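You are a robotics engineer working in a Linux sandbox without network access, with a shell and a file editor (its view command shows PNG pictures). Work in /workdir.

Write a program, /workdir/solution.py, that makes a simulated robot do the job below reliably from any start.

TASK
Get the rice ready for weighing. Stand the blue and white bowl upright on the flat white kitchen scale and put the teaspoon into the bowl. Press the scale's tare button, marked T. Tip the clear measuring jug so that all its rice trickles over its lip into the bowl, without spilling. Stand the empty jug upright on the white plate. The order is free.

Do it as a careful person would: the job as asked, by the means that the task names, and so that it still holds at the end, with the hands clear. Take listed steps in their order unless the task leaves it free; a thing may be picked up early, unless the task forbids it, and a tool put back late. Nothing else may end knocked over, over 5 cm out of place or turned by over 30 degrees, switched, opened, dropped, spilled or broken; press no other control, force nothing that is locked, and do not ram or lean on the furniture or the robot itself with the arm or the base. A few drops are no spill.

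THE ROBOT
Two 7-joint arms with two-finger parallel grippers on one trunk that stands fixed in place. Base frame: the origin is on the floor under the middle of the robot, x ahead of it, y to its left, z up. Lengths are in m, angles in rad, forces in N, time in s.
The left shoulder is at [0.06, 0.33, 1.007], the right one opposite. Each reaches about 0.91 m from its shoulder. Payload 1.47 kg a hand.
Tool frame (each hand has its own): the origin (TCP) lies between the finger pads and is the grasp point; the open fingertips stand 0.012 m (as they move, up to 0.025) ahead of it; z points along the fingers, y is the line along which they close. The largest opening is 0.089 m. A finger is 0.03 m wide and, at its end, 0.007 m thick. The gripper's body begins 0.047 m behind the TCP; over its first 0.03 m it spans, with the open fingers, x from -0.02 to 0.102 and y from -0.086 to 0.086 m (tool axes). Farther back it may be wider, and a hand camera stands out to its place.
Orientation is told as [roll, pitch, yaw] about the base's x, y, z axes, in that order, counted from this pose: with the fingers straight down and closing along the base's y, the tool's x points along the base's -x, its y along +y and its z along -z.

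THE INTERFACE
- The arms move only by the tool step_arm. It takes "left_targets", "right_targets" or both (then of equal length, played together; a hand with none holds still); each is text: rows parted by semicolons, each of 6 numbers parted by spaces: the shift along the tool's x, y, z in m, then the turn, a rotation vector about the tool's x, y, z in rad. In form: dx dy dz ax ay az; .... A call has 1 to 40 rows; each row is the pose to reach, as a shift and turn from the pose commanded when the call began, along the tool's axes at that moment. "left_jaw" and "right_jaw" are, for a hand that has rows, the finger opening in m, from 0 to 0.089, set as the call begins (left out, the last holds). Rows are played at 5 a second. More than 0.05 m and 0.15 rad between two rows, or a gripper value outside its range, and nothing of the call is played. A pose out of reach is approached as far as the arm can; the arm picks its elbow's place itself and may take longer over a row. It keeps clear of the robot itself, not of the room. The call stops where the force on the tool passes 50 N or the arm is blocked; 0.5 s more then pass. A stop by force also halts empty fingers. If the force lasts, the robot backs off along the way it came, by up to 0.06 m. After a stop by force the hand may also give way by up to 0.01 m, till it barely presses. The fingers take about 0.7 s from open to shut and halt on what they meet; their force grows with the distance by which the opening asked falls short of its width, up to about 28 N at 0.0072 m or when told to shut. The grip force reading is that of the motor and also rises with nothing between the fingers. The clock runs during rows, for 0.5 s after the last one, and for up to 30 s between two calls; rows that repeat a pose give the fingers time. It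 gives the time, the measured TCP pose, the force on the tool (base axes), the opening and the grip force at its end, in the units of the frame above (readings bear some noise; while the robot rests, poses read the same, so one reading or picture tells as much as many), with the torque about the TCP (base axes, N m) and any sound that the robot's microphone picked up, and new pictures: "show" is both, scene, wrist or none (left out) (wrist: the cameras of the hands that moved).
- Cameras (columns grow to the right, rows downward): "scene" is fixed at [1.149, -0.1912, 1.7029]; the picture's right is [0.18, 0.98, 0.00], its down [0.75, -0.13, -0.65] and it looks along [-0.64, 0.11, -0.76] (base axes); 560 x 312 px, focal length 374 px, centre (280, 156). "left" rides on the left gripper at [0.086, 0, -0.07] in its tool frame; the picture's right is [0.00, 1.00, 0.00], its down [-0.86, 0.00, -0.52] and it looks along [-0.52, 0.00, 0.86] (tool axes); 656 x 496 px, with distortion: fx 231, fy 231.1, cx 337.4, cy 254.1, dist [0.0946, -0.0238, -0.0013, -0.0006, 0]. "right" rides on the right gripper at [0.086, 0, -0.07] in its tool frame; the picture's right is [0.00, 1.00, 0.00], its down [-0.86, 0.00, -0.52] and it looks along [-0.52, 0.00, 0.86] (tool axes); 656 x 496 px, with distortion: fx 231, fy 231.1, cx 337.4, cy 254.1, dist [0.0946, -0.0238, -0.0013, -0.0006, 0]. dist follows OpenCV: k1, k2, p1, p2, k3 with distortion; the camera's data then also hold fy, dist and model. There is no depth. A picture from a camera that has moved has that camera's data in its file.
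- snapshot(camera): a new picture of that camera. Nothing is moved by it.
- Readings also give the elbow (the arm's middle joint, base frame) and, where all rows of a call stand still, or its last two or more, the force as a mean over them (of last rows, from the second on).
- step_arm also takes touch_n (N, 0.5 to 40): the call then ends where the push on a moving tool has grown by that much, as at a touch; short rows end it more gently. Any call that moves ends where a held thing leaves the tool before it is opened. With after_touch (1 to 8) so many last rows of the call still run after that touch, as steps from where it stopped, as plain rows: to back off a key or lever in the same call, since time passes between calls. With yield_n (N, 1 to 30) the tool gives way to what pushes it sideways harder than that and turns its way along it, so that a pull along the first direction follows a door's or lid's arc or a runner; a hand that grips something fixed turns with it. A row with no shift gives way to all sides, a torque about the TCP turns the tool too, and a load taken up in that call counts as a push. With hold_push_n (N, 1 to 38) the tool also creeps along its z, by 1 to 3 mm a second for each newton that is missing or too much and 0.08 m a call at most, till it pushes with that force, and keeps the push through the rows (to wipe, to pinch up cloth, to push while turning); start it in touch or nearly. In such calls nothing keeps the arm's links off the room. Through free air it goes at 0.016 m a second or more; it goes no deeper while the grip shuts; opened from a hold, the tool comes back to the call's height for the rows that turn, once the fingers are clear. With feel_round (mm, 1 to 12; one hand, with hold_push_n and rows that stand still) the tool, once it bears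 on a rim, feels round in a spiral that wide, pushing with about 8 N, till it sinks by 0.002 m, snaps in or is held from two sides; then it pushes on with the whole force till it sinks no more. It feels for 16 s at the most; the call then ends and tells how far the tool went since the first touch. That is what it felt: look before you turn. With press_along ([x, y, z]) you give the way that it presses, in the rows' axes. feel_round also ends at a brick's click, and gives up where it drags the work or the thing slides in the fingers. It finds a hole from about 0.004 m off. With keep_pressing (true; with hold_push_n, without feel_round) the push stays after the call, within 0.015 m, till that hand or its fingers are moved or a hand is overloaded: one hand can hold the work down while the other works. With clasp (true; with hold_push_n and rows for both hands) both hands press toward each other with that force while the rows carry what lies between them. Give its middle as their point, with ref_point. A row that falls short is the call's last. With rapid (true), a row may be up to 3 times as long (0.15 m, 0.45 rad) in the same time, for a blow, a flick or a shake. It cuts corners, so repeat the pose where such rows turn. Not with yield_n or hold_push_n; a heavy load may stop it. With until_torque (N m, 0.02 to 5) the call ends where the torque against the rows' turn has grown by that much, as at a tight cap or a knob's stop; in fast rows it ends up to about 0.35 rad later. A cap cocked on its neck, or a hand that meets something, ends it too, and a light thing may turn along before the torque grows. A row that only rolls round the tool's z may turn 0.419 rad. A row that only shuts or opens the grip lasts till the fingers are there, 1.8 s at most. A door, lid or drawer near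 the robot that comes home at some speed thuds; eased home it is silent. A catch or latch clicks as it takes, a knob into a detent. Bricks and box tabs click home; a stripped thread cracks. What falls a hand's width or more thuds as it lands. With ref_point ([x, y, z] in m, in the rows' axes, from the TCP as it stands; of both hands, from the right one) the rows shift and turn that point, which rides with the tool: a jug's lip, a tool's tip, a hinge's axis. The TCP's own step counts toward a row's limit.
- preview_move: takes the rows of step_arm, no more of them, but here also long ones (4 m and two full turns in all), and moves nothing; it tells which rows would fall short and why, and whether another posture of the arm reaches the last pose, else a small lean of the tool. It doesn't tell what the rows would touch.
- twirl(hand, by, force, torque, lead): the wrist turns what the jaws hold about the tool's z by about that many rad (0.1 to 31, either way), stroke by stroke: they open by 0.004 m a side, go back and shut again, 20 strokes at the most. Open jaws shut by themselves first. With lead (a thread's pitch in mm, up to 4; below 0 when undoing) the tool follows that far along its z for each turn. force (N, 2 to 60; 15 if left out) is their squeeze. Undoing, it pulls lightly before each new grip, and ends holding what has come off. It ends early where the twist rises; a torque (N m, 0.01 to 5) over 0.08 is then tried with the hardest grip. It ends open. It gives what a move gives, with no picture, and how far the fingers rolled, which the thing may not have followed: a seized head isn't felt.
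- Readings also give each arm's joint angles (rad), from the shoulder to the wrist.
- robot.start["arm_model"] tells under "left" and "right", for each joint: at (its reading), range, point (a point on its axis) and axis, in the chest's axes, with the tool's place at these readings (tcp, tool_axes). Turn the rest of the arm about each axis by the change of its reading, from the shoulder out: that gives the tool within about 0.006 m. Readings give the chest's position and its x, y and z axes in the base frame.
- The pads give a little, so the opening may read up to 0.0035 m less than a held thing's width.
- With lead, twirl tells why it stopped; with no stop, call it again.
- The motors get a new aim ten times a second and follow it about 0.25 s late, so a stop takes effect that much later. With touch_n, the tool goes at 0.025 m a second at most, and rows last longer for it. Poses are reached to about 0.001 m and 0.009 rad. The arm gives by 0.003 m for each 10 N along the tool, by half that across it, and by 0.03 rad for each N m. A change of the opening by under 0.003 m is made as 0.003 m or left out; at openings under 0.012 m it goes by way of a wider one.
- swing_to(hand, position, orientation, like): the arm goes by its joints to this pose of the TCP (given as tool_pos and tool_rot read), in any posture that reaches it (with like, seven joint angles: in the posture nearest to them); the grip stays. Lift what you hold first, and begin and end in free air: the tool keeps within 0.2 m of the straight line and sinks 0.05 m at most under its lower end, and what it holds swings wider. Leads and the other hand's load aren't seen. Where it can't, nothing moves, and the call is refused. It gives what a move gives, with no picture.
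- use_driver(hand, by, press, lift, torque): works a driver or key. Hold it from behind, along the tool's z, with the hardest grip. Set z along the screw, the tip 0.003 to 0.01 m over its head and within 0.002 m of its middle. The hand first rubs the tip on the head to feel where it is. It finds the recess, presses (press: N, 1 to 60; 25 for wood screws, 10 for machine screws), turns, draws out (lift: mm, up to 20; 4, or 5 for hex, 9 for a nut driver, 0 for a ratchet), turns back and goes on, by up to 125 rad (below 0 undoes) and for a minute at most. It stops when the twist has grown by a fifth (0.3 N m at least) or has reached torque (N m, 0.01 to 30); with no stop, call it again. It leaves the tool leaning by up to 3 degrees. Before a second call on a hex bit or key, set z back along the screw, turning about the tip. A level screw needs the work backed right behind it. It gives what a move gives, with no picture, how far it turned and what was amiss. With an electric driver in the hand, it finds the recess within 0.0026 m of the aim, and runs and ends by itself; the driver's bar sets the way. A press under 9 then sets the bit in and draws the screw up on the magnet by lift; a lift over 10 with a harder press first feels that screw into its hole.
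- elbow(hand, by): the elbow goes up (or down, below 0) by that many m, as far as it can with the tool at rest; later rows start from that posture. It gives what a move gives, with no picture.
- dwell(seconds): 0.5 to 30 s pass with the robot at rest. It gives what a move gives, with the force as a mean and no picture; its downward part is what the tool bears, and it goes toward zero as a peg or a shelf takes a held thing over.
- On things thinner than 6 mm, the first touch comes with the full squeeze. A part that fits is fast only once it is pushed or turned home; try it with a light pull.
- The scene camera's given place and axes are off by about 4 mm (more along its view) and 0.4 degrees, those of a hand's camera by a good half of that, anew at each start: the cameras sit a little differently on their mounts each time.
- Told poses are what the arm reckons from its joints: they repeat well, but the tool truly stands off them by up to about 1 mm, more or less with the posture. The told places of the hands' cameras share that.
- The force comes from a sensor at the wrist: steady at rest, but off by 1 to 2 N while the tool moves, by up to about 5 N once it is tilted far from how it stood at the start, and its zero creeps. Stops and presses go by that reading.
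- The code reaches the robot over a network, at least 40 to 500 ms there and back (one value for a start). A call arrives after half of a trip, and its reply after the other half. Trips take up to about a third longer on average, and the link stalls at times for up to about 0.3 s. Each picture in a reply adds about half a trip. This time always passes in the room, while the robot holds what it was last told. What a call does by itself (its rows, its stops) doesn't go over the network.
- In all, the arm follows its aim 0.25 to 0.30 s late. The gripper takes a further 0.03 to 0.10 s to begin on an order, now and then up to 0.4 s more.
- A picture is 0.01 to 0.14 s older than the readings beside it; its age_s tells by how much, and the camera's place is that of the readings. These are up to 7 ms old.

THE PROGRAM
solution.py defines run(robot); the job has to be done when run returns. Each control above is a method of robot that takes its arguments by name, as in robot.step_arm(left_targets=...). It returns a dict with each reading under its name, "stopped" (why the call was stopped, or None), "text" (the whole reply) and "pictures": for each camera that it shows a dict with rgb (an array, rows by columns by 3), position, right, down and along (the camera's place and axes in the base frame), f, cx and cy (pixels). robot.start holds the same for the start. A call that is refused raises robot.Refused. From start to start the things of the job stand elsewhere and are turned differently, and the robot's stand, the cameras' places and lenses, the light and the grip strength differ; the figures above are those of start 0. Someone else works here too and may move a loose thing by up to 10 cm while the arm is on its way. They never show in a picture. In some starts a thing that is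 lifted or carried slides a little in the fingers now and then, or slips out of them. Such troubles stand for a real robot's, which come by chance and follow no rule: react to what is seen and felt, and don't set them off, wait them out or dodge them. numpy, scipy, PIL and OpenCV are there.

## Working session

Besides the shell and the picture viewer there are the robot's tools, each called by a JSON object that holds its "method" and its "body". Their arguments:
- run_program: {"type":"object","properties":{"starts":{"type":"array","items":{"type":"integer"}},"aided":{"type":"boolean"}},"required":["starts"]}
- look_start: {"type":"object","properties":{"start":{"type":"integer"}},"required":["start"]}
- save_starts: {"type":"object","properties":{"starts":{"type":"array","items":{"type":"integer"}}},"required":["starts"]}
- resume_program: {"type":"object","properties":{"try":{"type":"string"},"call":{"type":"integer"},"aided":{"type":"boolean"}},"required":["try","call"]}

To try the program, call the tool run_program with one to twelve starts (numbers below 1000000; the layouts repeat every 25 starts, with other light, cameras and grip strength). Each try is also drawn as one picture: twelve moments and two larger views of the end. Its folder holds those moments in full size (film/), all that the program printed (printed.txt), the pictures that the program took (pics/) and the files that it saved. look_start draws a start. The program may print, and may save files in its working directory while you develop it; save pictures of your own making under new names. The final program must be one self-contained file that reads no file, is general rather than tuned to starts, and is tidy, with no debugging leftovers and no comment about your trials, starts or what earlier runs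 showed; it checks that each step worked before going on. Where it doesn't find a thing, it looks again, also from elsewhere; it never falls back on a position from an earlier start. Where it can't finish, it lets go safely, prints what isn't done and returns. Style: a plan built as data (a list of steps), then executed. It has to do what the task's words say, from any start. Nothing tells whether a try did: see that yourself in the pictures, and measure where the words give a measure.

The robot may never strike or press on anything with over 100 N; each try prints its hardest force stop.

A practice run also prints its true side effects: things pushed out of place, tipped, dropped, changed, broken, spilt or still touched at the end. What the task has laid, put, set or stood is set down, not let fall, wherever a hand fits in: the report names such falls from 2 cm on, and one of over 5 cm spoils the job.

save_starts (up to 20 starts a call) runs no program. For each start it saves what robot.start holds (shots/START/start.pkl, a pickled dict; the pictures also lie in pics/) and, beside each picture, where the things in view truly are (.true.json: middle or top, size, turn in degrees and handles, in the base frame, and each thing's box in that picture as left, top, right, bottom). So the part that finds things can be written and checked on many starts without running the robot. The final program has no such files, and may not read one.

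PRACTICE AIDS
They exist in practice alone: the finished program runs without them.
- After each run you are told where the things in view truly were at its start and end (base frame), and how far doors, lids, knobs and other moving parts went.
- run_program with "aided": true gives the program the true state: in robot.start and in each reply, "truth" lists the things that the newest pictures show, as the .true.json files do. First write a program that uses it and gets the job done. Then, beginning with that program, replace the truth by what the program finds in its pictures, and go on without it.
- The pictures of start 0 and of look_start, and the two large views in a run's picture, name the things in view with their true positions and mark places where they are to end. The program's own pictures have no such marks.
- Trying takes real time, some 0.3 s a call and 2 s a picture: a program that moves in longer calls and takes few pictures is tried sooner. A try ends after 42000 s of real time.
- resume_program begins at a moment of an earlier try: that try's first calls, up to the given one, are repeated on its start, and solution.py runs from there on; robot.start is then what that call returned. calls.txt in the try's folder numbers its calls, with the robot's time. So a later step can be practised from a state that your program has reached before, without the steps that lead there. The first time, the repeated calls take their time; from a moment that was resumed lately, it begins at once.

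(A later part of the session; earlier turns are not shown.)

```bash
cd /workdir; cat src/d_job.py
```

```text
# ------------------------------------------------------------------- grips

# opening: of the fingers on the way in; back: from where they come; gaps: what a good hold reads.
Grip = namedtuple("Grip", "opening back gaps style")
BOWL_GRIP = Grip(0.04, 0.07, (0.003, 0.022), FROM_ABOVE)
SPOON_GRIP = Grip(0.028, 0.06, (0.0015, 0.016), FROM_ABOVE)
JUG_RIM_GRIP = Grip(0.036, 0.07, (0.0015, 0.016), FROM_ABOVE)
JUG_HANDLE_GRIP = Grip(0.03, 0.075, (0.006, 0.016), FROM_THE_SIDE)
FINGERTIP = Grip(0.0, 0.03, (-0.001, 0.003), FROM_ABOVE)
TIP_AHEAD = 0.0245    # of the nearly shut fingers, from the TCP
HEADROOM = 0.025      # under a thing that is carried

# One way to handle a thing: the tool's pose in the thing's frame (hold), the poses that
# the thing is then to take (course), and how much less it is liked than others.
Way = namedtuple("Way", "cost arm grip hold course")

# The pour: the jug's tilt, and how far its lip is short of and above the middle of the bowl's rim.
POUR = [(0, 0.09, 0.097), (30, 0.052, 0.07), (50, 0.03, 0.058), (68, 0.02, 0.042),
        (80, 0.017, 0.03), (90, 0.016, 0.026), (110, 0.014, 0.026), (122, 0.014, 0.028)]
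FLOW_BEGINS, FLOW_ENDS = 3, 6    # the poses between which the jug is tipped slowly


def rim_hold(bearing, radius, height, slope, side, lean=0.0):
    """Fingers astride a round wall that slopes inward, the camera to one side."""
    return (turn(Z, bearing) @ shift(radius, 0, height) @ aim(np.pi, np.pi / 2 - slope)
            @ turn(Z, side * np.pi / 2) @ turn(Y, lean))


def handle_hold(dip):
    """Fingers on the jug's handle from its right side, one of them between handle and wall."""
    return shift(*JUG_HANDLE) @ turn(Y, -2 * DEG) @ aim(87 * DEG, dip) @ shift(z=-0.01)


def spoon_in(bowl, bearing, roll=0.0, pitch=32 * DEG):
    """The spoon with its head on the bowl's floor and its handle on the rim at a bearing."""
    return (shift(*bowl[:3, 3]) @ turn(Z, bearing + np.pi) @ shift(-0.069, 0, 0.074)
            @ turn(Y, pitch) @ shift(0.053) @ turn(X, roll) @ shift(z=-0.007))


def pour_course(bowl, azimuth):
    rim = shift(*place_of(bowl, (0, 0, BOWL_HEIGHT))) @ turn(Z, azimuth)
    return [rim @ shift(-short, 0, above) @ turn(Y, tilt * DEG) @ inv(shift(*JUG_LIP))
            for tilt, short, above in POUR]


def overhead(arm, x, y, height, azimuth=None):
    """The tool's pose at which its camera looks straight down from a height over the table."""
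    camera = shift(x, y, TABLE + height)
    azimuth = arm.bearing(camera) if azimuth is None else azimuth
    return camera @ aim(azimuth, np.pi / 2 - CAMERA_DIP) @ inv(shift(*CAMERA_ON_TOOL))


# ----------------------------------------------------------------- looking

class Watcher:
    """Finds the things, and keeps their poses."""

    def __init__(self, robot):
        readings = dict(robot.start)
        self.left, self.right = self.arms = [Arm(robot, side, readings) for side in ("left", "right")]
        self.where = {}
        self.jug_full = True
        self.scene_offset = np.zeros(3)

    def other(self, arm):
        return self.right if arm is self.left else self.left

    def nearer_arm(self, pose):
        return self.left if pose[1, 3] > -0.03 else self.right

    def hands(self):
        """Both hands as balls in the base frame."""
        return [(*place_of(arm.pose, ball[:3]), ball[3]) for arm in self.arms for ball in hand_balls(arm.gap)]

    def view(self, arm):
        picture = arm.call("snapshot", camera=arm.side)["pictures"][arm.side]
        if arm.camera is None and arm.gap > WIDE_OPEN - 0.001:
            arm.camera = camera_on_tool(picture, arm.pose)
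        return View(picture, place_of(arm.pose, CAMERA_ON_TOOL if arm.camera is None else arm.camera), self.hands())

    def scene_view(self):
        picture = self.left.call("snapshot", camera="scene")["pictures"]["scene"]
        return View(picture, picture["position"] + self.scene_offset, self.hands())

    def floor(self, name, places):
        """The heights at which a thing would stand at these places."""
        heights = np.full(len(places), TABLE)
        if name not in ("scale", "plate") and "scale" in self.where:
            offsets = (places[:, :2] - self.where["scale"][:2, 3]) @ self.where["scale"][:2, :2]
            heights[np.all(np.abs(offsets) < SCALE_HALF, axis=1)] += SCALE_HEIGHT
        if name not in ("scale", "plate") and "plate" in self.where:
            heights[norm(places[:, :2] - self.where["plate"][:2, 3], axis=1) < PLATE_RADIUS] += PLATE_FLOOR
        return heights

    def look(self, name):
        return LOOKS["empty jug" if name == "jug" and not self.jug_full else name]

    def best_match(self, name, sights, spans, look=None):
        """The score and pose of a thing in the best of some sights (lists of views); in doubt, it lies level."""
        look, floor = look or self.look(name), partial(self.floor, name)
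        found = [match(views, look, spans, floor, pitch) for views in sights for pitch in look.pitches]
        return max(found, key=lambda pair: pair[0] * (0.85 if pitch_of(pair[1]) else 1.0))

    def see(self, name, *sights, spans=EVERYWHERE, look=None):
        look = look or self.look(name)
        score, pose = self.best_match(name, sights, spans, look)
        if score >= look.enough:
            self.where[name] = pose
        return score >= look.enough

    def see_again(self, name, *sights, look=None):
        return self.see(name, *sights, spans=around(self.where[name], 0.14), look=look)

    def close_match(self, name, view):
        """A thing's score and pose at its last place, by the edges that the hand doesn't hide."""
        pose = self.where[name]
        look = self.look(name)._replace(pitches=[pitch_of(pose)])
        edges = [edge for edge in look.edges if view.shows(place_of(pose, edge.points))]
        if 0 < len(edges) < len(look.edges):
            look = look._replace(edges=edges, turns=False)
        return self.best_match(name, [[view]], around(pose, 0.03, 0.3), look)

    def has_moved(self, name):
        """Whether a thing (the jug by its rice) shows better somewhere else, from wherever the cameras are."""
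        look = LOOKS["rice" if name == "jug" else name]
        sights = [[self.scene_view()]] + [[self.view(arm)] for arm in self.arms]
        there, _ = self.best_match(name, sights, around(self.where[name], 0.004, 0.06), look)
        elsewhere, pose = self.best_match(name, sights, around(self.where[name], 0.14), look)
        moved = elsewhere > max(there + 0.1, look.enough)
        if moved:
            self.where[name] = pose
        return moved

    def check_place(self, name):
        if self.has_moved(name):
            raise Trouble(f"the {name} is no longer where it was seen")

    def align_scene_camera(self):
        """Shift the fixed camera till it agrees with the hands' about the plate."""
        score, pose = self.best_match("plate", [[self.scene_view()]], around(self.where["plate"], 0.03))
        if score >= LOOKS["plate"].enough:
            self.scene_offset += difference(pose, self.where["plate"])[0]

    def park(self, arm):
        """Take a hand out of the other's way, to where it overlooks the table."""
        arm.travel(overhead(arm, 0.44, 1.12 * arm.pivots[0, 1], 0.47, azimuth=0.0))

    def overview(self):
        for arm in sorted(self.arms, key=lambda arm: abs(arm.pose[1, 3])):
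            self.park(arm)
        return [[self.view(arm)] for arm in self.arms]

    def view_from_above(self, pose, arm=None):
        """Look down on a place, from as nearly above it as a hand gets."""
        arm = arm or self.nearer_arm(pose)
        outward = pose[:2, 3] - arm.pivots[0, :2]
        x, y = arm.pivots[0, :2] + outward * np.clip(norm(outward) - 0.02, 0.4, 0.8) / norm(outward)
        self.park(self.other(arm))
        arm.travel(overhead(arm, x, y, 0.37))
        return self.view(arm)

    def views_from_both_sides(self, pose, arm):
        """Two looks from above that, taken together, tell heights."""
        return [self.view_from_above(pose @ shift(y=y), arm) for y in (0.05, -0.05)]

    def search(self, name):
        """Look for a thing all over the table, from more and more places."""
        if self.see(name, *self.overview()):
            return
        for x, y in product((0.48, 0.68), (0.1, -0.15, 0.4, -0.4)):
            if self.see(name, [self.view_from_above(shift(x, y))]):
                return
        raise Trouble(f"the {name} is nowhere to be seen")

    def locate(self, name):
        """Look at a thing from above its last place, or else search for it."""
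        if name not in self.where or not self.see_again(name, [self.view_from_above(self.where[name])]):
            self.search(name)

    def locate_jug(self):
        """The rice gives the clear jug away; its rim and handle show from close above."""
        for attempt in range(4):
            if attempt and self.jug_full:
                self.search("rice")
                self.where["jug"] = self.where["rice"]
            spot = shift(*self.where["jug"][:3, 3]) @ turn(Z, attempt * 45 * DEG)
            if self.see_again("jug", self.views_from_both_sides(spot, self.right)):
                return
        raise Trouble("the jug's rim and handle can't be made out")

    def see_spoon_closely(self):
        """See how the spoon lies: after a fall it may be propped on the scale or the bowl."""
        views = self.views_from_both_sides(self.where["spoon"], self.nearer_arm(self.where["spoon"]))
        return self.see_again("spoon", views, look=LOOKS["spoon, however it lies"])

    def shows_rice(self, view, pose):
        """Whether there is rice in a vessel at this pose."""
        look = LOOKS["rice"]
        return match([view], look, around(pose, 0.01), lambda places: np.full(len(places), pose[2, 3]))[0] > look.enough


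# ---------------------------------------------------------------- planning

class Planner(Watcher):
    """Lists the ways to handle each thing, and chooses among them."""

    def posts(self, *names):
        """The named things as obstacles, in the base frame."""
        return np.array([[*place_of(self.where[name], post[:3]), post[3]]
                         for name in names if name in self.where for post in POSTS[name]])

    def crowding(self, poses, balls, *names):
        """A cost that grows as balls on the poses come near the named things."""
        room = clearance(poses, balls, self.posts(*names))
        return np.inf if room < 0.001 else 200 * max(0.0, 0.02 - room)

    def way_in(self, name, grip, hold):
        """The tool's poses on the way to a hold: high above, just short of it, and there."""
        there = self.where[name] @ hold
        short = there @ shift(z=-grip.back)
        return [at_least(short, TRAVEL_HEIGHT), short, there]

    def crowding_on_way_in(self, name, grip, hold):
        path = subdivide(self.way_in(name, grip, hold), 0.03, 1.0)
        return self.crowding(path, hand_balls(grip.opening), *(set(POSTS) - {name}))

    def skim(self, name, hold, poses):
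        """The poses, each as low as lets the held thing and the hand pass over everything."""
        posts = np.vstack([self.posts(*(set(POSTS) - {name})), (0, 0, TABLE, 9)])
        discs, balls, heights = np.array(UNDERSIDES[name]), hand_balls(0.01), []
        radii = np.append(discs[:, 3] + 0.02, balls[:, 3] + 0.005)[:, None]
        for pose in poses:
            lows = np.vstack([place_of(pose, discs[:, :3]), place_of(pose @ hold, balls[:, :3]) - balls[:, 3:] * Z])
            over = norm(lows[:, None, :2] - posts[:, :2], axis=2) < radii + posts[:, 3]
            heights.append(pose[2, 3] + (posts[:, 2] - lows[:, 2:])[over].max() + HEADROOM)
        heights = maximum_filter1d(heights, 3)
        heights = np.minimum(np.maximum.accumulate(heights), np.maximum.accumulate(heights[::-1])[::-1])
        return [raised(pose, height - pose[2, 3]) for pose, height in zip(poses, heights)]

    def route(self, name, way, start, goal):
        """A low course from over the start to over the goal: straight, or round a corner."""
        first, last = (way.arm.bearing(pose @ way.hold) + way.arm.twist(pose @ way.hold) for pose in (start, goal))
        near, far = sorted((start[:2, 3], goal[:2, 3]), key=lambda place: place[0])
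        courses = []
        for x, y in ((near + far) / 2, (near[0], far[1])):
            middle = shift(x, y) @ turn(Z, heading(start) + (last - first) / 2) @ turn(Y, pitch_of(start))
            level = [raised(pose, -pose[2, 3]) for pose in (start, start, middle, goal)]
            courses.append(self.skim(name, way.hold, level[:1] + subdivide(level, 0.02, 0.15)))
        return min(courses, key=lambda course: sum(pose[2, 3] - TABLE for pose in course))

    def choose(self, name, ways, in_hand=False):
        """The best-liked way that the arm can follow with its joints at ease, or None."""
        best, least = None, np.inf
        for way in sorted(ways, key=lambda way: way.cost):
            if way.cost >= least:
                break
            arm, course = way.arm, [pose @ way.hold for pose in way.course]
            path = [arm.pose] if in_hand else self.way_in(name, way.grip, way.hold)
            if not all(map(arm.may_reach, path + course)):
                continue
            if course:
                route = self.route(name, way, path[-1] @ inv(way.hold), way.course[0])
                course = [pose @ way.hold for pose in route] + course
            leeway = arm.leeway(path + course, arm.joints if in_hand else arm.posture(path[0], way.grip.style))
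            cost = way.cost + 12 * max(0.0, 0.3 - leeway)
            if leeway > 0.05 and cost < least:
                best, least = way, cost
        return best

    def bowl_ways(self):
        bowl, pan = self.where["bowl"], shift(*place_of(self.where["scale"], PAN))
        for arm, side, first in product(self.arms, (1, -1), np.arange(-180, 180, 30) * DEG):
            bearing = arm.bearing(bowl) + np.pi + first - heading(bowl)
            hold = rim_hold(bearing, 0.0725, 0.066, 19 * DEG, side)
            cost = self.crowding_on_way_in("bowl", BOWL_GRIP, hold) + (arm is self.right)
            for last in np.arange(-90, 91, 30) * DEG:
                goal = pan @ turn(Z, arm.bearing(pan) + np.pi + last - bearing)
                crowding = self.crowding([goal @ hold], hand_balls(BOWL_GRIP.opening), "jug")
                awkward = 0.3 * (abs(first) + abs(last) + abs(first - last) + abs(arm.twist(goal @ hold)))
                yield Way(cost + crowding + awkward, arm, BOWL_GRIP, hold, [goal])

    def spoon_ways(self):
        spoon, bowl, balls = self.where["spoon"], self.where["bowl"], hand_balls(SPOON_GRIP.opening)
        pitch = pitch_of(spoon)
        for along, flip, lean in product((0.002, -0.01, -0.022), (0, 1), np.array([0, 14, 24, -14]) * DEG):
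            # The fingers come from above, and reach past a raised handle as far as there is room.
            room = min(0.018, place_of(stance(pitch), (along, 0, 0))[2])
< truncated lines 288-329 >
...5, 0, 0.07, 0.012)])
        holds = [(rim_hold(bearing * DEG, JUG_RADIUS - 0.001, JUG_HEIGHT - 0.006, 4 * DEG, side, lean * DEG),
                  abs(lean) / 15 + abs(abs(bearing) - 100) / 80)
                 for bearing, side, lean in product((70, 100, 130, -70, -100, -130), (1, -1), (0, 15, -15, 28, -28))]
        holds = [(hold, cost + self.crowding_on_way_in("jug", JUG_RIM_GRIP, hold)) for hold, cost in holds]
        for azimuth, nearer, aside, long_way in product(np.array([0, 25, -15]) * DEG, (0, 0.05, 0.1),
                                                        (0, 0.04, -0.04), (False, True)):
            angle = wrap(azimuth - heading(jug))
            angle -= long_way * np.copysign(2 * np.pi, angle)
            course = [shift(-nearer * part, aside * part, 0.012) @ jug @ turn(Z, angle * part)
                      for part in np.linspace(0, 1, 13)]
            course.append(raised(course[-1], -0.012))
            next_hold = course[-1] @ handle_hold(20 * DEG)
            cost = (0.3 * self.crowding(course[3:-1], outline, *others)
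                    + self.crowding([next_hold], hand_balls(JUG_HANDLE_GRIP.opening), *others)
                    + 0.4 * abs(angle) + abs(azimuth) + 20 * (nearer + abs(aside)))
            if self.right.may_reach(next_hold):
                for hold, awkward in holds:
                    yield Way(cost + awkward, self.right, JUG_RIM_GRIP, hold, course)

    def plate_ways(self, way):
        for azimuth in np.arange(-70, 41, 10) * DEG:
            goal = shift(*place_of(self.where["plate"], (0, 0, PLATE_FLOOR))) @ turn(Z, azimuth)
            yield way._replace(cost=abs(azimuth + 25 * DEG), course=[goal])


# ----------------------------------------------------------------- the job

class Job(Planner):
    """The steps of the job, and their checks."""

    def __init__(self, robot):
        super().__init__(robot)
        self.at_work = None    # the thing that a hand is at, and the way in which it handles it
        self.trail = []        # the poses through which that thing has been carried
        self.doubted = {}      # where things did not show as the hand came near
        self.spoon_laid = self.tared = self.rice_in_bowl = self.jug_stood = self.clear = False

    # Taking and setting down.

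    def make_sure(self, name, arm, planned):
        """Look whether a thing still stands where the hand is bound for.

        Glare can hide it from here: a doubt no longer counts once a look from elsewhere has settled it.
        """
        for _ in range(3):
            score, pose = self.close_match(name, self.view(arm))
            off, askew = difference(planned, pose)
            if score < FAINT or norm(off) > 0.012 or norm(askew) > 10 * DEG:
                if name in self.doubted and apart(self.doubted[name], planned) < 0.008:
                    return
                self.doubted[name] = planned
                raise Trouble(f"the {name} does not show where it was seen")
            if score < self.look(name).enough:
                return
            before, self.where[name] = self.where[name], pose
            if apart(before, pose) < 0.004:
                return

    def approach(self, name, way):
        """Bring the hand just short of a hold."""
        if way is None:
            raise Trouble(f"no hand can get at the {name}")
        arm, planned = way.arm, self.where[name]
        self.clear = False
        self.park(self.other(arm))
        arm.travel(self.way_in(name, way.grip, way.hold)[0], way.grip.style)
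        if name != "jug" and self.jug_full:
            self.check_place("jug")
        self.make_sure(name, arm, planned)
        arm.move(self.way_in(name, way.grip, way.hold)[1], speed=0.12, jaw=way.grip.opening)
        self.make_sure(name, arm, planned)

    def take(self, name, way):
        self.approach(name, way)
        arm, (_, short, there) = way.arm, self.way_in(name, way.grip, way.hold)
        self.at_work, self.trail = (name, way), [self.where[name]]
        if arm.feel(short, there, force=4.0) and norm(difference(arm.pose, there)[0]) > 0.004:
            raise Trouble(f"the fingers met something on their way to the {name}")
        arm.set_jaw(0.0)
        self.check_hold()

    def holding(self):
        if self.at_work is None:
            return False
        way = self.at_work[1]
        return way.grip.gaps[0] < way.arm.gap < way.grip.gaps[1]

    def check_hold(self):
        if not self.holding():
            raise Trouble(f"the {self.at_work[0]} is not in the fingers")

    def held_pose(self):
        way = self.at_work[1]
        return way.arm.pose @ inv(way.hold)

    def carry(self, *course, speed=0.12, spin=0.6):
        way = self.at_work[1]
        self.trail += course
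        way.arm.move(*[pose @ way.hold for pose in course], speed=speed, spin=spin)
        self.check_hold()

    def bring(self, goal):
        """Carry the held thing, low over the table, till it is above a goal."""
        name, way = self.at_work
        lifted, *course = self.route(name, way, self.held_pose(), goal)
        gap = way.arm.gap
        self.carry(lifted, speed=0.06)
        if way.arm.gap > gap + 0.003:
            raise Trouble(f"the {name} is slipping from the fingers")
        self.carry(*course)

    def lower(self, goal):
        """Lower the held thing till it bears on something."""
        name, way = self.at_work
        force, beyond = (2.5, 0.008) if name == "spoon" else (4.0, 0.025)
        if self.held_pose()[2, 3] > goal[2, 3] + 0.035:
            self.carry(raised(goal, 0.025))
        way.arm.feel(raised(goal, -beyond) @ way.hold, force=force)
        self.check_hold()
        self.where[name] = goal

    def let_go(self):
        (name, way), self.at_work = self.at_work, None
        arm = way.arm
        arm.set_jaw(way.grip.opening)
        back = -way.grip.back * arm.pose[:3, 2]
        if way.grip is JUG_HANDLE_GRIP:
            # Leave low and level, or a finger would hook the handle of a jug that has slid down.
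            too_high = arm.pose[2, 3] - (self.where[name] @ way.hold)[2, 3]
            arm.feel(raised(arm.pose, -np.clip(too_high, 0.002, 0.045)), force=4.0)
            back[2] = 0
        arm.move(shift(*back) @ arm.pose, speed=0.08)

    def set_on(self, base, goal):
        """Set the held thing down on another; follow that one if it is moved meanwhile."""
        for _ in range(3):
            aimed_at = self.where[base]
            self.bring(goal)
            if not self.has_moved(base):
                self.lower(goal)
                if not self.has_moved(base):
                    return self.let_go()
            goal = shift(*difference(aimed_at, self.where[base])[0]) @ goal
        raise Trouble(f"the {base} does not stay in its place")

    def put_back(self):
        """Retrace the held thing's trail, and set it down where it was taken."""
        gaps = [np.sum(norm(difference(self.held_pose(), pose), axis=1) * (1, 0.1)) for pose in self.trail]
        origin, *passed = self.trail[:np.argmin(gaps) + 1]
        if passed:
            self.carry(*passed[::-1], spin=0.4)
        self.lower(origin)
        self.let_go()

    def recover(self):
        """Free the hands safely after trouble."""
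        if self.holding():
            self.put_back()
        elif self.at_work:
            self.where[self.at_work[0]] = shift(*self.held_pose()[:2, 3], TABLE)
            self.let_go()

    # The steps.

    def survey(self):
        sights = self.overview()
        for name in ("scale", "plate", "bowl", "rice"):
            if not self.see(name, *sights):
                self.search(name)
        self.see("spoon", *sights)
        self.align_scene_camera()
        self.where["jug"] = self.where["rice"]

    def move_bowl(self):
        self.locate("scale")
        self.locate("bowl")
        if not self.bowl_on_scale():
            way = self.choose("bowl", self.bowl_ways())
            self.take("bowl", way)
            self.set_on("scale", way.course[0])
            self.tared &= not self.jug_full

    def free_spoon(self):
        """Draw the spoon away from what hems it in, with a fingertip on its head."""
        way = self.choose("spoon", self.fingertip_ways("spoon", SPOON_HEAD))
        self.approach("spoon", way)
        arm, there, pull = way.arm, self.where["spoon"] @ way.hold, self.pull_into_the_open()
        arm.move(raised(there, 0.012), speed=0.08)
        arm.feel(raised(there, -0.012), force=3.0)
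        arm.move(pull @ raised(arm.pose, -0.001), speed=0.04)
        arm.move(raised(arm.pose, 0.03), speed=0.08)
        self.where["spoon"] = pull @ self.where["spoon"]

    def move_spoon(self):
        on_table = "spoon" in self.where and apart(self.where["spoon"], self.where["bowl"]) > BOWL_RADIUS
        if not (on_table and self.see_spoon_closely()):
            self.look_into_bowl()
            if self.spoon_laid:
                return
            self.search("spoon")
            self.see_spoon_closely()
        way = self.choose("spoon", self.spoon_ways())
        if way is None:
            self.free_spoon()
            way = self.choose("spoon", self.spoon_ways()) if self.see_spoon_closely() else None
        self.take("spoon", way)
        self.set_on("bowl", way.course[0])

    def press_tare(self):
        """Press with the shut fingers, each time harder, till the button clicks."""
        self.check_place("scale")
        way = self.choose("scale", self.fingertip_ways("scale", BUTTON))
        self.approach("scale", way)
        arm, there = way.arm, self.where["scale"] @ way.hold
        arm.move(raised(there, 0.012), speed=0.08)
        for force in (8, 16, 28, 40):
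            arm.feel(raised(there, -0.004 - 0.0003 * force), force=force)
            self.tared = "click" in arm.readings["text"]
            arm.move(raised(there, 0.012), speed=0.08)
            if self.tared:
                break
            self.check_place("scale")

    def turn_jug(self):
        way = self.choose("jug", self.turning_ways())
        self.take("jug", way)
        self.carry(way.course[0], speed=0.04)
        self.carry(*way.course[1:-1], spin=0.5)
        self.lower(way.course[-1])
        self.let_go()

    def take_jug(self):
        """Grip the jug by its handle, having turned it first if the handle is out of reach."""
        self.locate_jug()
        way = self.choose("jug", self.pour_ways())
        if way is None:
            self.turn_jug()
            self.locate_jug()
            way = self.choose("jug", self.pour_ways())
        self.take("jug", way)
        return way

    def pour(self):
        """Tip the jug about its lip, slowly while the rice runs, and right it again."""
        way = self.at_work[1] if self.holding() else self.take_jug()
        self.bring(way.course[0])
        self.carry(way.course[0])
        self.check_place("bowl")
        beside_bowl = len(self.trail)
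        self.carry(*way.course[1:FLOW_BEGINS + 1], spin=0.35)
        self.carry(*way.course[FLOW_BEGINS + 1:FLOW_ENDS + 1], spin=0.06)
        self.carry(*way.course[FLOW_ENDS + 1:], spin=0.12)
        way.arm.wait(1.5)
        self.jug_full = False
        self.carry(*way.course[-2::-1], spin=0.5)
        del self.trail[beside_bowl:]

    def move_jug(self):
        held = self.at_work[1] if self.holding() else self.take_jug()
        self.has_moved("plate")
        way = self.choose("jug", self.plate_ways(held), in_hand=True)
        if way is None:
            raise Trouble("the plate is out of reach")
        self.set_on("plate", way.course[0])

    def withdraw(self):
        sights = self.overview()
        for name in ("bowl", "plate"):
            if not self.see_again(name, *sights):
                self.locate(name)
        self.clear = True

    # The looks that follow them.

    def look_at_bowl(self):
        self.locate("bowl")

    def look_into_bowl(self):
        view = self.view_from_above(self.where["bowl"])
        if not self.see_again("bowl", [view]):
            self.search("bowl")
            view = self.view_from_above(self.where["bowl"])
        if not self.jug_full:
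            self.rice_in_bowl = self.shows_rice(view, self.where["bowl"])
        elif (bearing := spoon_bearing(view, self.where["bowl"])) is not None:
            self.spoon_laid, self.where["spoon"] = True, spoon_in(self.where["bowl"], bearing)

    def look_at_rice(self):
        self.jug_full = self.shows_rice(self.view(self.right), self.held_pose())
        self.rice_in_bowl = self.shows_rice(self.view(self.left), self.where["bowl"])

    def look_at_jug(self):
        """The jug stands upright if its rim shows where it then would."""
        views = self.views_from_both_sides(shift(*self.where["jug"][:3, 3]), self.right)
        rim = LOOKS["jug"]._replace(edges=JUG_EDGES[:1], turns=False)
        if not self.see("jug", views, spans=around(self.where["jug"], 0.02), look=rim):
            self.locate_jug()
        self.jug_stood = True

    # The checks.

    def all_found(self):
        return "jug" in self.where

    def bowl_on_scale(self):
        return self.all_found() and apart(self.where["bowl"], self.where["scale"] @ shift(*PAN)) < 0.02

    def jug_on_plate(self):
        return self.jug_stood and apart(self.where["jug"], self.where["plate"]) < 0.02


Step = namedtuple("Step", "task actions done")
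PLAN = [
    Step("find the things", [Job.survey, Job.locate_jug], Job.all_found),
    Step("stand the bowl on the scale", [Job.move_bowl, Job.look_at_bowl], Job.bowl_on_scale),
    Step("put the teaspoon into the bowl", [Job.move_spoon, Job.look_into_bowl], lambda job: job.spoon_laid),
    Step("press the tare button", [Job.press_tare], lambda job: job.tared),
    Step("pour the rice into the bowl", [Job.pour, Job.look_at_rice], lambda job: not job.jug_full),
    Step("stand the jug on the plate", [Job.move_jug, Job.look_at_jug], Job.jug_on_plate),
    Step("see that the rice lies in the bowl", [Job.look_into_bowl], lambda job: job.rice_in_bowl),
    Step("take the hands clear", [Job.withdraw], lambda job: job.clear),
]
ATTEMPTS = 10


def attempt(job, task, actions):
    """Carry out actions; tell whether that went without trouble."""
    try:
        for action in actions:
            action(job)
    except Trouble as trouble:
        print(f"{task}: {trouble}")
        return False
    return True


def run(robot):
    job, attempts = Job(robot), Counter()
    while True:
        step = next((step for step in PLAN if not step.done(job)), None)
        if step is None or attempts[step.task] == ATTEMPTS:
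            break
        attempts[step.task] += 1
        if not attempt(job, step.task, step.actions):
            attempt(job, "free the hands", [Job.recover])
    if not job.clear:
        attempt(job, "free the hands", [Job.recover, Job.overview])
    for step in PLAN:
        if not step.done(job):
            print("Not done:", step.task)
```

```bash
cd /workdir; sed -n 280,335p src/d_job.py; cat src/z_dev.py; cat ed.py
```

```text
                yield Way(cost + crowding + awkward, arm, BOWL_GRIP, hold, [goal])

    def spoon_ways(self):
        spoon, bowl, balls = self.where["spoon"], self.where["bowl"], hand_balls(SPOON_GRIP.opening)
        pitch = pitch_of(spoon)
        for along, flip, lean in product((0.002, -0.01, -0.022), (0, 1), np.array([0, 14, 24, -14]) * DEG):
            # The fingers come from above, and reach past a raised handle as far as there is room.
            room = min(0.018, place_of(stance(pitch), (along, 0, 0))[2])
            hold = (shift(along) @ turn(Y, -pitch) @ shift(z=0.001 + 0.015 * abs(np.sin(lean)) - room)
                    @ aim(np.pi * (1 - flip), np.pi / 2 - lean) @ shift(z=-TIP_AHEAD))
            cost = (self.crowding_on_way_in("spoon", SPOON_GRIP, hold)
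                    + 1.0 * flip + 8 * abs(lean) - 120 * (along - 0.002))
            for bearing, roll in product(np.arange(-120, 106, 15) * DEG, np.array([0, 20, -20]) * DEG):
                goal = spoon_in(bowl, bearing, roll, min(32 * DEG, 22 * DEG + lean) if flip else 32 * DEG)
                # The handle is best out of the way of both the button and the jug.
                awkward = (0.6 * abs(bearing + 50 * DEG) + 2 * abs(roll)
                           + self.crowding([goal @ hold], balls[balls[:, 2] < -0.06], "bowl", "jug"))
                for arm in self.arms:
                    effort = 0.15 * abs(arm.twist(spoon @ hold) - arm.twist(goal @ hold)) + 0.3 * (arm is self.right)
                    yield Way(cost + awkward + effort, arm, SPOON_GRIP, hold, [goal])

    def fingertip_ways(self, name, point):
        """Ways to put the shut fingers on a point of a thing."""
        thing = self.where[name]
        spot = shift(*point) @ turn(Y, -pitch_of(thing))
        for arm, swerve, dip, side in product(self.arms, np.arange(-60, 61, 15) * DEG,
                                              np.array([75, 65, 55, 45]) * DEG, (1, -1)):
            azimuth = arm.bearing(thing @ spot) + swerve - heading(thing)
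            hold = spot @ aim(azimuth, dip) @ shift(0.005, 0, -TIP_AHEAD) @ turn(Z, side * np.pi / 2)
            cost = self.crowding_on_way_in(name, FINGERTIP, hold) + 0.5 * abs(swerve) + abs(dip - 70 * DEG)
            yield Way(cost + (arm is self.right), arm, FINGERTIP, hold, [])

    def pull_into_the_open(self):
        """The level shift that takes the spoon's head farthest from the other things, and keeps it on the table."""
        head, posts = self.where["spoon"] @ shift(*SPOON_HEAD), self.posts(*(set(POSTS) - {"spoon"}))
        pulls = [shift(*place_of(turn(Z, angle), 0.06 * X)) for angle in np.arange(0, 360, 15) * DEG]
        pulls = [pull for pull in pulls if pull[0, 3] >= min(0.0, TABLE_EDGE + 0.05 - head[0, 3])]
        return max(pulls, key=lambda pull: clearance([pull @ head], np.zeros((1, 4)), posts))

    def pour_ways(self):
        for dip, azimuth in product(np.array([20, 26]) * DEG, np.arange(-50, 31, 10) * DEG):
            hold, course = handle_hold(dip), pour_course(self.where["bowl"], azimuth)
            cost = self.crowding_on_way_in("jug", JUG_HANDLE_GRIP, hold) + 10 * dip + abs(azimuth + 12 * DEG)
            yield Way(cost, self.right, JUG_HANDLE_GRIP, hold, course if self.jug_full else [])

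    def turning_ways(self):
        """Ways to turn the jug by its rim till the handle faces the robot."""
        jug, others = self.where["jug"], set(POSTS) - {"jug"}
        outline = np.array([(0, 0, 0.02, 0.05), (0, 0, 0.08, 0.056), (-0.095, 0, 0.035, 0.012),
                            (-0.095, 0, 0.07, 0.012)])
        holds = [(rim_hold(bearing * DEG, JUG_RADIUS - 0.001, JUG_HEIGHT - 0.006, 4 * DEG, side, lean * DEG),
                  abs(lean) / 15 + abs(abs(bearing) - 100) / 80)
                 for bearing, side, lean in product((70, 100, 130, -70, -100, -130), (1, -1), (0, 15, -15, 28, -28))]
        holds = [(hold, cost + self.crowding_on_way_in("jug", JUG_RIM_GRIP, hold)) for hold, cost in holds]
        for azimuth, nearer, aside, long_way in product(np.array([0, 25, -15]) * DEG, (0, 0.05, 0.1),
                                                        (0, 0.04, -0.04), (False, True)):


# ======== development wrapper (not part of the final program)
import pickle, sys, time
np.set_printoptions(precision=4, suppress=True, linewidth=200)
NAMES = {'cereal bowl': 'bowl', 'teaspoon': 'spoon', 'measuring jug': 'jug', 'side plate': 'plate', 'kitchen scale tare button': 'scale'}
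TR = {}; LOG = []; OUT = []
def true_pose(name, TR=TR):
    t = TR['jug' if name == 'rice' else name]; c = np.array(t['centre'])
    if name == 'scale': return shift(c[0] - .086, c[1] - .055, TABLE)
    if name == 'plate': return shift(c[0], c[1], TABLE)
    if name == 'bowl': return shift(c[0], c[1], c[2] - .034)
    if name == 'spoon':
        h = np.array(t['handles'][0]) - c; p = np.arcsin(np.clip(h[2] / .019, -1, 1)) if t['tilt'] > 3 and abs(h[2]) > .0015 else 0
        if p and abs(abs(p) / DEG - t['tilt']) < 6: p = np.sign(p) * t['tilt'] * DEG
        return shift(*c) @ turn(Z, t['yaw'] * DEG) @ turn(Y, p) @ shift(z=-.007)
    return shift(c[0], c[1], c[2] - .0722) @ turn(Z, t['yaw'] * DEG + np.pi) @ shift(.0148)
def stack():
    f = sys._getframe(1); n = []
    while f:
        if f.f_globals is globals(): n.append(f.f_code.co_name)
        f = f.f_back
    return '/'.join(x for x in n[::-1] if x not in ('run', 'call', 'play', 'f', 'view', '<listcomp>', 'attempt', 'execute', '<genexpr>', 'see', 'see_again', 'match', 'best_match', 'close_match', 'scene_view'))
_print = print
def print(*a):
    OUT.append('## ' + ' '.join(map(str, a))); _print(*[str(x)[:170] for x in a])
class Spy:
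    def __init__(s, robot): s.r = robot; s.start = robot.start; s.Refused = robot.Refused; s.st = dict(robot.start); s.note(robot.start)
    def note(s, r):
        ch = []
        for t in r.get('truth') or []:
            n = NAMES.get(t['name'])
            if n:
                o = TR.get(n); TR[n] = t
                if o is None or norm(np.subtract(o['centre'], t['centre'])) > .0015 or abs(wrap((o.get('yaw', 0) - t.get('yaw', 0)) * DEG)) > .03 or abs(o.get('tilt', 0) - t.get('tilt', 0)) > 1:
                    rel = ''
                    for h in ('left', 'right'):
                        P = shift(*s.st[h + '_tool_pos']); P[:3, :3] = Rotation.from_euler('xyz', s.st[h + '_tool_rot']).as_matrix() @ FINGERS_DOWN
                        if s.st[h + '_gripper_force'] > 5 and norm(P[:3, 3] - t['centre']) < .13: rel = f" inhand {place_of(inv(P), t['centre']).round(3)}"
                    ch.append(f"{n} {t['centre']} y{t.get('yaw')} t{t.get('tilt')}{rel or (' FREE' if o else '')}")
        return ch
    def __getattr__(s, k):
        def f(**a):
            try: r = getattr(s.r, k)(**a)
            except s.Refused as e:
                OUT.append(f'REFUSED {k} {stack()} {e}'); raise
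            s.st.update(r); ch = s.note(r); tag = stack()
            h = a.get('hand') or a.get('camera') or ('left' if 'left_targets' in a else 'right')
            if k == 'snapshot':
                p = dict(r['pictures'][h]); p['png'] = cv2.imencode('.png', p.pop('rgb'))[1]
                LOG.append(dict(tag=tag, cam=h, pic=p, truth=dict(TR), st={x: v for x, v in s.st.items() if x.startswith(('left_', 'right_')) or x == 't'}))
                OUT.append(f'   pic {len(LOG) - 1} {h} {tag} ' + ' | '.join(ch))
            else:
                ex = [l[:130] for l in r['text'].split('\n') if not l.startswith(('t:', 'left_', 'right_', 'chest', 'left joints', 'right joints'))]
                OUT.append(f"{s.st['t']} {h[0]} {tag} p{s.st[h + '_tool_pos']} f{s.st[h + '_ft_force']} m{s.st[h + '_torque']} g{s.st[h + '_finger_gap']} q{np.round(s.st[h + '_joint angles'], 2).tolist()} {ex or ''} " + ' | '.join(ch))
            return r
        return f
_match = match
def match(views, look, spans, floor, pitch=0.0):
    t0 = time.process_time(); sc, P = _match(views, look, spans, floor, pitch); name = next((k for k, v in LOOKS.items() if v is look), None) or next(k for k, v in LOOKS.items() if any(e is look.edges[0] for e in v.edges))
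    if not RUNNING: return sc, P
    tr = np.array([[*P[:2, 3], heading(P)]]); parts = [round(float(edge_scores(views, pitched(e, pitch), tr, floor(tr), .002)[0]), 2) for e in look.edges]
    msg = f'   match {name} {sc:.2f}{"" if sc >= look.enough else " NO"} {parts} cpu {time.process_time() - t0:.1f} at {P[:3, 3].round(3)} {heading(P) / DEG:.0f} p{-np.arcsin(P[2, 0]) / DEG:.0f}'; n = name.split(',')[0].split()[-1]
    if ('jug' if n == 'rice' else n) in TR:
        T = true_pose(n); o = P[:3, 3] - T[:3, 3]; msg += f' ERR {(o * 1000).round(1)} {wrap(heading(P) - heading(T)) / DEG * look.turns:.1f}' + (' WRONG' if sc >= look.enough and norm(o) > .007 and n != 'rice' else '')
    OUT.append(msg); MATCHES.append(dict(name=name, pics=[getattr(v, 'index', None) for v in views], spans=np.array(spans), tag=stack(), score=sc, pose=P, turns=look.turns, edges=[i for i, e in enumerate(LOOKS[name].edges) if any(e is x for x in look.edges)])); return sc, P
RUNNING = []; MATCHES = []
_View = View
def View(picture, origin, balls=()):
    v = _View(picture, origin, balls); v.index = len(LOG) - 1
    if RUNNING and len(balls): LOG[-1].update(origin=np.array(origin), balls=np.array(balls))
    return v
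_sb = spoon_bearing
def spoon_bearing(view, bowl):
    r = _sb(view, bowl); OUT.append(f"   spoon_bearing {r and round(r / DEG)} truth {TR.get('spoon')}"); return r
_run = run
def run(robot):
    RUNNING.append(1)
    try: _run(Spy(robot))
    finally:
        pickle.dump(LOG, open('log.pkl', 'wb')); pickle.dump(MATCHES, open('matches.pkl', 'wb')); open('trace.txt', 'w').write('\n'.join(OUT) + '\n')
def sub(f,a,b):
    f={'A':'src/a_head.py','B':'src/b_arm.py','C':'src/c_eyes.py','D':'src/d_job.py','Z':'src/z_dev.py'}.get(f,f)
    s=open(f).read(); assert s.count(a)==1,(f,a,s.count(a)); open(f,'w').write(s.replace(a,b))
```

```bash
cd /workdir; cat src/c_eyes.py; ls runs | tail; cat endv.py disp.py
```

```text
# -------------------------------------------------------------------- eyes

def steel_cue(white, cool):
    """High where there may be steel: it is cooler than wood, and darker than white ware."""
    warm = np.minimum(cool, 0)
    ground = cv2.morphologyEx(white + warm, cv2.MORPH_OPEN, np.ones((9, 9)))
    ground = cv2.morphologyEx(ground, cv2.MORPH_CLOSE, np.ones((35, 35)))
    on_white = np.clip((ground - ground.max() + 0.85) / 0.3, 0, 1)
    return (1 - on_white) * warm + on_white * np.maximum(ground - white - warm, 0)


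class View:
    """A picture as maps of cues, less what the given balls hide."""

    def __init__(self, picture, origin, balls=()):
        self.origin = np.float32(origin)
        self.axes = np.float32([picture["right"], picture["down"], picture["along"]])
        self.lens = np.diag([picture["f"], picture.get("fy", picture["f"]), 1.0])
        self.lens[:2, 2] = picture["cx"], picture["cy"]
        self.distortion = np.array(picture.get("dist", np.zeros(5)))
        rgb = cv2.GaussianBlur(np.float32(picture["rgb"]), (0, 0), 0.6)
        light = np.log(rgb + 12)
        white = light.min(axis=2)
        cool = light[..., 2] - light[..., 0]
        cool -= np.median(cool[white >= np.percentile(white, 92)])
        grain = np.sqrt(np.abs(cv2.cornerMinEigenVal(rgb.mean(axis=2), 5)))
        grain *= np.exp(-np.square(cv2.blur(cool, (5, 5)) / 0.4))
        grain = cv2.morphologyEx(grain, cv2.MORPH_OPEN, np.ones((11, 11)))
        self.cues = {"white": white, "dark": -light.max(axis=2), "pale": light[..., 2].copy(),
                     "steel": steel_cue(white, cool), "grainy": np.log(grain + 1)}
        self.hidden = self.hidden_by(balls, white.shape)

    def hidden_by(self, balls, shape):
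        grid = np.float32(np.dstack(np.meshgrid(np.arange(2, shape[1], 4), np.arange(2, shape[0], 4))))
        rays = cv2.undistortPoints(grid.reshape(-1, 1, 2), self.lens, self.distortion)[:, 0]
        rays = np.column_stack([rays, np.ones(len(rays))]) @ self.axes
        rays /= norm(rays, axis=1, keepdims=True)
        hidden = np.zeros(len(rays), bool)
        for *centre, radius in balls:
            toward = centre - self.origin
            if norm(toward) > 0.04:
                hidden |= rays @ toward > np.sqrt(max(0.0, toward @ toward - (radius + 0.0035) ** 2))
        return cv2.resize(np.uint8(hidden).reshape(grid.shape[:2]), shape[::-1]) > 0

    def sample(self, cue, points, blur=0.0):
        """A cue's values at points (rows, columns, 3) of the room; NaN where they don't show."""
        x, y, depth = np.moveaxis((np.float32(points) - self.origin) @ self.axes.T, -1, 0)
        depth = np.maximum(depth, 0.01)
        x, y = x / depth, y / depth
        k1, k2, p1, p2, k3 = self.distortion.tolist()
        r2 = np.minimum(x * x + y * y, 4.0)
        gain = 1 + r2 * (k1 + r2 * (k2 + r2 * k3)) + 2 * (p1 * y + p2 * x)
        (fx, _, cx), (_, fy, cy), _ = self.lens.tolist()
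        image = cv2.GaussianBlur(self.cues[cue], (0, 0), max(0.1, blur * fx / (self.origin[2] - TABLE)))
        image[self.hidden] = np.nan
        return cv2.remap(image, cx + fx * (x * gain + p2 * r2), cy + fy * (y * gain + p1 * r2),
                         cv2.INTER_LINEAR, borderValue=np.nan)

    def shows(self, points):
        """Whether most of these points are in plain view."""
        return np.isfinite(self.sample("white", [points])).mean() > 0.6


# A piece of a thing's outline: just inside its points the cue is higher than just outside, by
# about the contrast or more.  One looks no deeper inside than depth, and no nearer than margin.
Edge = namedtuple("Edge", "cue contrast points normals depth margin either_way", defaults=(1.0, 0.0, False))


def outline(discs, height, count):
    """Points and outward normals, evenly spread round the hull of level discs (x, y, radius)."""
    angles = np.linspace(0, 2 * np.pi, 721)
    normals = np.column_stack([np.cos(angles), np.sin(angles), 0 * angles])
    discs = np.array(discs, float)
    outermost = discs[np.argmax(normals[:, :2] @ discs[:, :2].T + discs[:, 2], axis=1)]
    points = outermost * (1, 1, 0) + outermost[:, 2:] * normals + height * Z
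    run = np.cumsum(norm(np.diff(points, axis=0, prepend=points[:1]), axis=1))
    marks = (np.arange(count) + 0.5) / count * run[-1]
    return np.array([np.transpose([np.interp(marks, run, row) for row in rows.T]) for rows in (points, normals)])


def straight(start, end, normal, count):
    """Points and outward normals along a straight edge."""
    return np.array([np.linspace(start, end, count), [normal] * count])


def both_sides(*pieces):
    """Pieces of an outline on the left side, then their mirror images."""
    return np.hstack([*pieces, *(piece * (1, -1, 1) for piece in pieces)])


def spoon_edges():
    head = outline([(0.031, 0, 0.008), (0.042, 0, 0.0145), (0.058, 0, 0.009)], 0.009, 14)
    handle = both_sides(straight((-0.066, 0.0045, 0.005), (0.012, 0.003, 0.008), Y, 9))
    return [Edge("steel", 0.12, *half, depth)
            for part, depth in ((head, 0.008), (handle, 0.003)) for half in np.split(part, 2, axis=1)]


OPEN_FINGERS = both_sides(straight((0.0135, 0.0475, 0.0124), (0.0135, 0.0505, 0.0124), Z, 6),
                          straight((0.011, 0.0452, 0.0124), (-0.011, 0.0452, 0.0124), -Y, 8),
                          straight((-0.015, 0.0452, 0.008), (-0.015, 0.0452, -0.025), -Y, 8),
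                          straight((0.015, 0.052, 0.006), (0.015, 0.0532, -0.025), Y, 12))
SCALE_OUTLINE = outline([(x, y, 0.014) for x in (-0.095, 0.095) for y in (-0.07, 0.07)], SCALE_HEIGHT, 40)
BOWL_RIM = outline([(0, 0, BOWL_RADIUS - 0.001)], BOWL_HEIGHT, 40)
JUG_RIM = outline([(0, 0, JUG_RADIUS - 0.0005), (0.056, 0, 0.016)], JUG_HEIGHT - 0.001, 48)
HANDLE_OUTLINE = np.hstack([both_sides(straight((-0.066, 0.0105, 0.132), (-0.088, 0.0105, 0.131), Y, 6)),
                            straight((-0.1, 0, 0.11), (-0.0975, 0, 0.03), -X, 6),
                            straight((-0.091, 0, 0.11), (-0.0885, 0, 0.03), X, 6)])
JUG_EDGES = [Edge("pale", 0.06, *JUG_RIM, either_way=True), Edge("pale", 0.06, *HANDLE_OUTLINE, depth=0.005)]
RICE_EDGE = Edge("grainy", 0.3, *outline([(0, 0, 0.051)], 0.025, 24), margin=0.015)

# How a thing looks: its edges, whether its turn matters, the score from which it counts as seen,
# and the pitches at which it may rest.
Look = namedtuple("Look", "edges turns enough pitches", defaults=([0.0],))
LOOKS = {
    "plate": Look([Edge("white", 0.2, *outline([(0, 0, PLATE_RADIUS)], PLATE_HEIGHT, 40))], False, 0.4),
    "bowl": Look([Edge("white", 0.2, *BOWL_RIM, either_way=True)], False, 0.36),
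    "scale": Look([Edge("white", 0.2, *SCALE_OUTLINE),
                   Edge("dark", 0.3, *outline([(*BUTTON[:2], 0.009)], BUTTON[2], 8), depth=0.004)], True, 0.42),
    "spoon": Look(spoon_edges(), True, 0.5),
    "spoon, however it lies": Look(spoon_edges(), True, 0.35, np.array([0, 11, -11, 29, 43]) * DEG),
    "rice": Look([RICE_EDGE], False, 0.45),
    "jug": Look([*JUG_EDGES, RICE_EDGE], True, 0.3),
    "empty jug": Look(JUG_EDGES, True, 0.3),
}
FAINT = 0.28    # the score from which a thing may at least be there


def camera_on_tool(picture, tool):
    """Where a camera truly sits on its hand, told by where the open fingers show."""
    view = View(picture, place_of(tool, CAMERA_ON_TOOL))
    points, normals = OPEN_FINGERS
    probes = np.vstack([points - 0.001 * normals, points + 0.001 * normals])
    offset = np.zeros(3)
    for stride in (0.001, 0.00025):
        trials = offset + stride * np.array(list(product(range(-8, 9), repeat=3)))
        steps = np.subtract(*np.split(view.sample("dark", place_of(tool, probes - trials[:, None])), 2, axis=1))
        offset = trials[np.argmax(np.nansum(steps / (np.abs(steps) + 0.5), axis=1))]
    return CAMERA_ON_TOOL + offset


def edge_scores(views, edge, trials, heights, reach):
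    """How well an edge shows, from -1 to 1, for each trial pose (x, y, turn)."""
    inward, outward = np.maximum([min(reach, edge.depth), reach], edge.margin)
    offsets = [-inward * edge.normals, outward * edge.normals]
    if edge.either_way:
        offsets += [np.cross(Z, offset) for offset in offsets]
    x, y, angle = np.float32(trials.T[..., None])
    px, py, pz = np.float32(np.vstack(edge.points + offsets).T)
    cos, sin = np.cos(angle), np.sin(angle)
    points = np.dstack([x + cos * px - sin * py, y + sin * px + cos * py, np.float32(heights)[:, None] + pz])
    values = np.array([view.sample(edge.cue, points, 0.5 * reach - 0.001) for view in views])
    values = values.reshape(len(views), len(trials), len(offsets), -1)
    steps = values[:, :, 0::2] - values[:, :, 1::2]
    votes = steps / (np.abs(steps) + edge.contrast)
    votes = np.abs(votes[:, :, 0]) - np.abs(votes[:, :, 1]) if edge.either_way else votes[:, :, 0]
    shown = np.isfinite(votes).sum(axis=0)
    votes = np.nansum(votes, axis=0) / np.maximum(shown, 1)
    return votes.sum(axis=1) / np.maximum((shown > 0).sum(axis=1), 0.6 * len(edge.points))


def scores(views, look, trials, floor, reach):
    """How well a thing shows in each trial pose; a weak edge counts more than a strong one."""
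    parts = np.hstack([[edge_scores(views, edge, batch, floor(batch), reach) for edge in look.edges]
                       for batch in np.array_split(trials, len(trials) // 8000 + 1)])
    return (parts.mean(axis=0) + parts.min(axis=0)) / 2


def stance(pitch):
    """A thing with one end raised, in the frame of the floor under its middle."""
    return shift(z=0.06 * abs(np.sin(pitch))) @ turn(Y, pitch)


def pitched(edge, pitch):
    return edge._replace(points=place_of(stance(pitch), edge.points), normals=place_of(turn(Y, pitch), edge.normals))


def match(views, look, spans, floor, pitch=0.0):
    """The score and the pose at which a thing shows best, searched from coarse to fine.

    The spans bound x, y and the turn; floor gives the height at which trial poses stand.
    """
    look = look._replace(edges=[pitched(edge, pitch) for edge in look.edges])
    stride = np.array([0.008, 0.008, 0.008 / 0.07])
    xs, ys, turns = [np.arange(low, high + step, step) for (low, high), step in zip(spans, stride)]
    trials = np.stack(np.meshgrid(xs, ys, turns if look.turns else np.mean(spans[2])), axis=-1).reshape(-1, 3)
    neighbours = np.array(list(product((-1, 0, 1), (-1, 0, 1), (-1, 0, 1) if look.turns else (0,))))
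    for reach, kept in ((0.007, 400), (0.004, 100), (0.0025, 20), (0.002, 8), (0.002, 1)):
        marks = scores(views, look, trials, floor, reach)
        best = trials[np.argsort(-marks)[:kept]]
        stride /= 2
        trials = np.unique((best[:, None] + neighbours * stride).reshape(-1, 3).round(6), axis=0)
    x, y, angle = best[0]
    return marks.max(), shift(x, y, floor(best)[0]) @ turn(Z, angle) @ stance(pitch)


def around(pose, distance, angle=np.pi):
    """Spans of x, y and turn round a pose."""
    middle = np.array([*pose[:2, 3], heading(pose)])
    return np.transpose([middle - (distance, distance, angle), middle + (distance, distance, angle)])


def spoon_bearing(view, bowl):
    """Which way the dark streak of a spoon points in the white bowl; None if there is none."""
    x, y = np.meshgrid(*[np.arange(-0.07, 0.07, 0.001)] * 2)
    dark = view.sample("dark", np.dstack([x, y, np.full_like(x, 0.05)]) + bowl[:3, 3])
    dark[np.isnan(dark)] = -9
    streak = cv2.morphologyEx(dark, cv2.MORPH_TOPHAT, np.ones((13, 13))) > 0.15
    streak &= np.hypot(x, y) < 0.057
    if streak.sum() < 220:
        return None
    handle = (x + 1j * y)[streak]
    return np.angle(np.sum(handle * np.abs(handle) ** 3))


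025_start20
025_start21
026_start11
026_start14
026_start16
026_start18
026_start23
026_start3
026_start7
026_start9
import sys,glob,json,cv2,numpy as np,os
runs=sorted(glob.glob(f'runs/{sys.argv[1]}_*')); rows=[]
for r in runs:
    P=sorted(glob.glob(r+'/pics/*.png'))
    hand=[p for p in P if 'scene' not in p]
    def crop(p,h=95,w=105):
        im=cv2.imread(p); j=json.load(open(p[:-4]+'.json')); return cv2.resize(im[254-h-15:254+h-15,337-w:337+w],None,fx=1.45,fy=1.45,interpolation=cv2.INTER_CUBIC)
    t=np.hstack([crop(hand[-3]),crop(hand[-4])]); cv2.putText(t,r.split('start')[1],(4,18),0,.6,(0,255,255),2); rows.append(t)
while len(rows)%3: rows.append(rows[0]*0)
cv2.imwrite('v/a.png',np.vstack([np.hstack(rows[i:i+3]) for i in range(0,len(rows),3)]))
import sys,glob,json,cv2,numpy as np,os,re
from plantest import job_for
from dev import *
runs=sorted(glob.glob(f'runs/{sys.argv[1]}_*'),key=lambda r:int(r.split('start')[1])); rows=[]
def warp(p,S,x0,x1,y0,y1,z,res):
    im=cv2.imread(p); j=json.load(open(p[:-4]+'.json'))
    u,v=np.meshgrid(np.arange(y0,y1,res),np.arange(x0,x1,res))
    P=place_of(S,np.dstack([v,u,0*u+z]).reshape(-1,3))
    A=np.array([j['right'],j['down'],j['along']]); c=(P-j['position'])@A.T
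    K=np.array([[j['f'],0,j['cx']],[0,j.get('fy',j['f']),j['cy']],[0,0,1]])
    q=cv2.projectPoints(c,np.zeros(3),np.zeros(3),K,np.array(j.get('dist',np.zeros(5))))[0].reshape(*u.shape,2).astype('f')
    return cv2.remap(im,q[...,0],q[...,1],cv2.INTER_CUBIC),j
for r in runs:
    s=int(r.split('start')[1]); S=job_for(s%25).where['scale']
    P=sorted([p for p in glob.glob(r+'/pics/*.png') if 'scene' not in p],key=lambda p:int(os.path.basename(p).split('_')[0]))
    best=[]
    for p in P:
        j=json.load(open(p[:-4]+'.json')); D=place_of(S,(.086,-.005,.018)); d=np.array(j['position'])-D
        # where the ray to the display passes the rim's height
        t=D+d*(0.068/d[2]); vis=norm(t[:2]-place_of(S,PAN)[:2])-0.075
        best.append((p,vis,norm(d),-d@np.array(j['along'])/norm(d)))
    close=min(best,key=lambda b:b[2]); i=best.index(close)
    last=max([b for b in best[-8:] if b[3]>.5],key=lambda b:min(b[1],.02)-.02*b[2])
    a=warp(close[0],S,.055,.12,-.055,.075,.018,.0006)[0]; b=warp(last[0],S,.055,.12,-.055,.075,.018,.0006)[0]
    c=warp(P[-2],S,-.14,.12,-.13,.13,.06,.0012)[0]
    t=np.hstack([cv2.resize(np.vstack([a,b]),(217,217)),cv2.resize(c,(217,217))]); cv2.putText(t,str(s),(222,16),0,.55,(0,255,255),2); rows.append(t)
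while len(rows)%4: rows.append(rows[0]*0)
cv2.imwrite('v/a.png',np.vstack([np.hstack(rows[i:i+4]) for i in range(0,len(rows),4)]))
```

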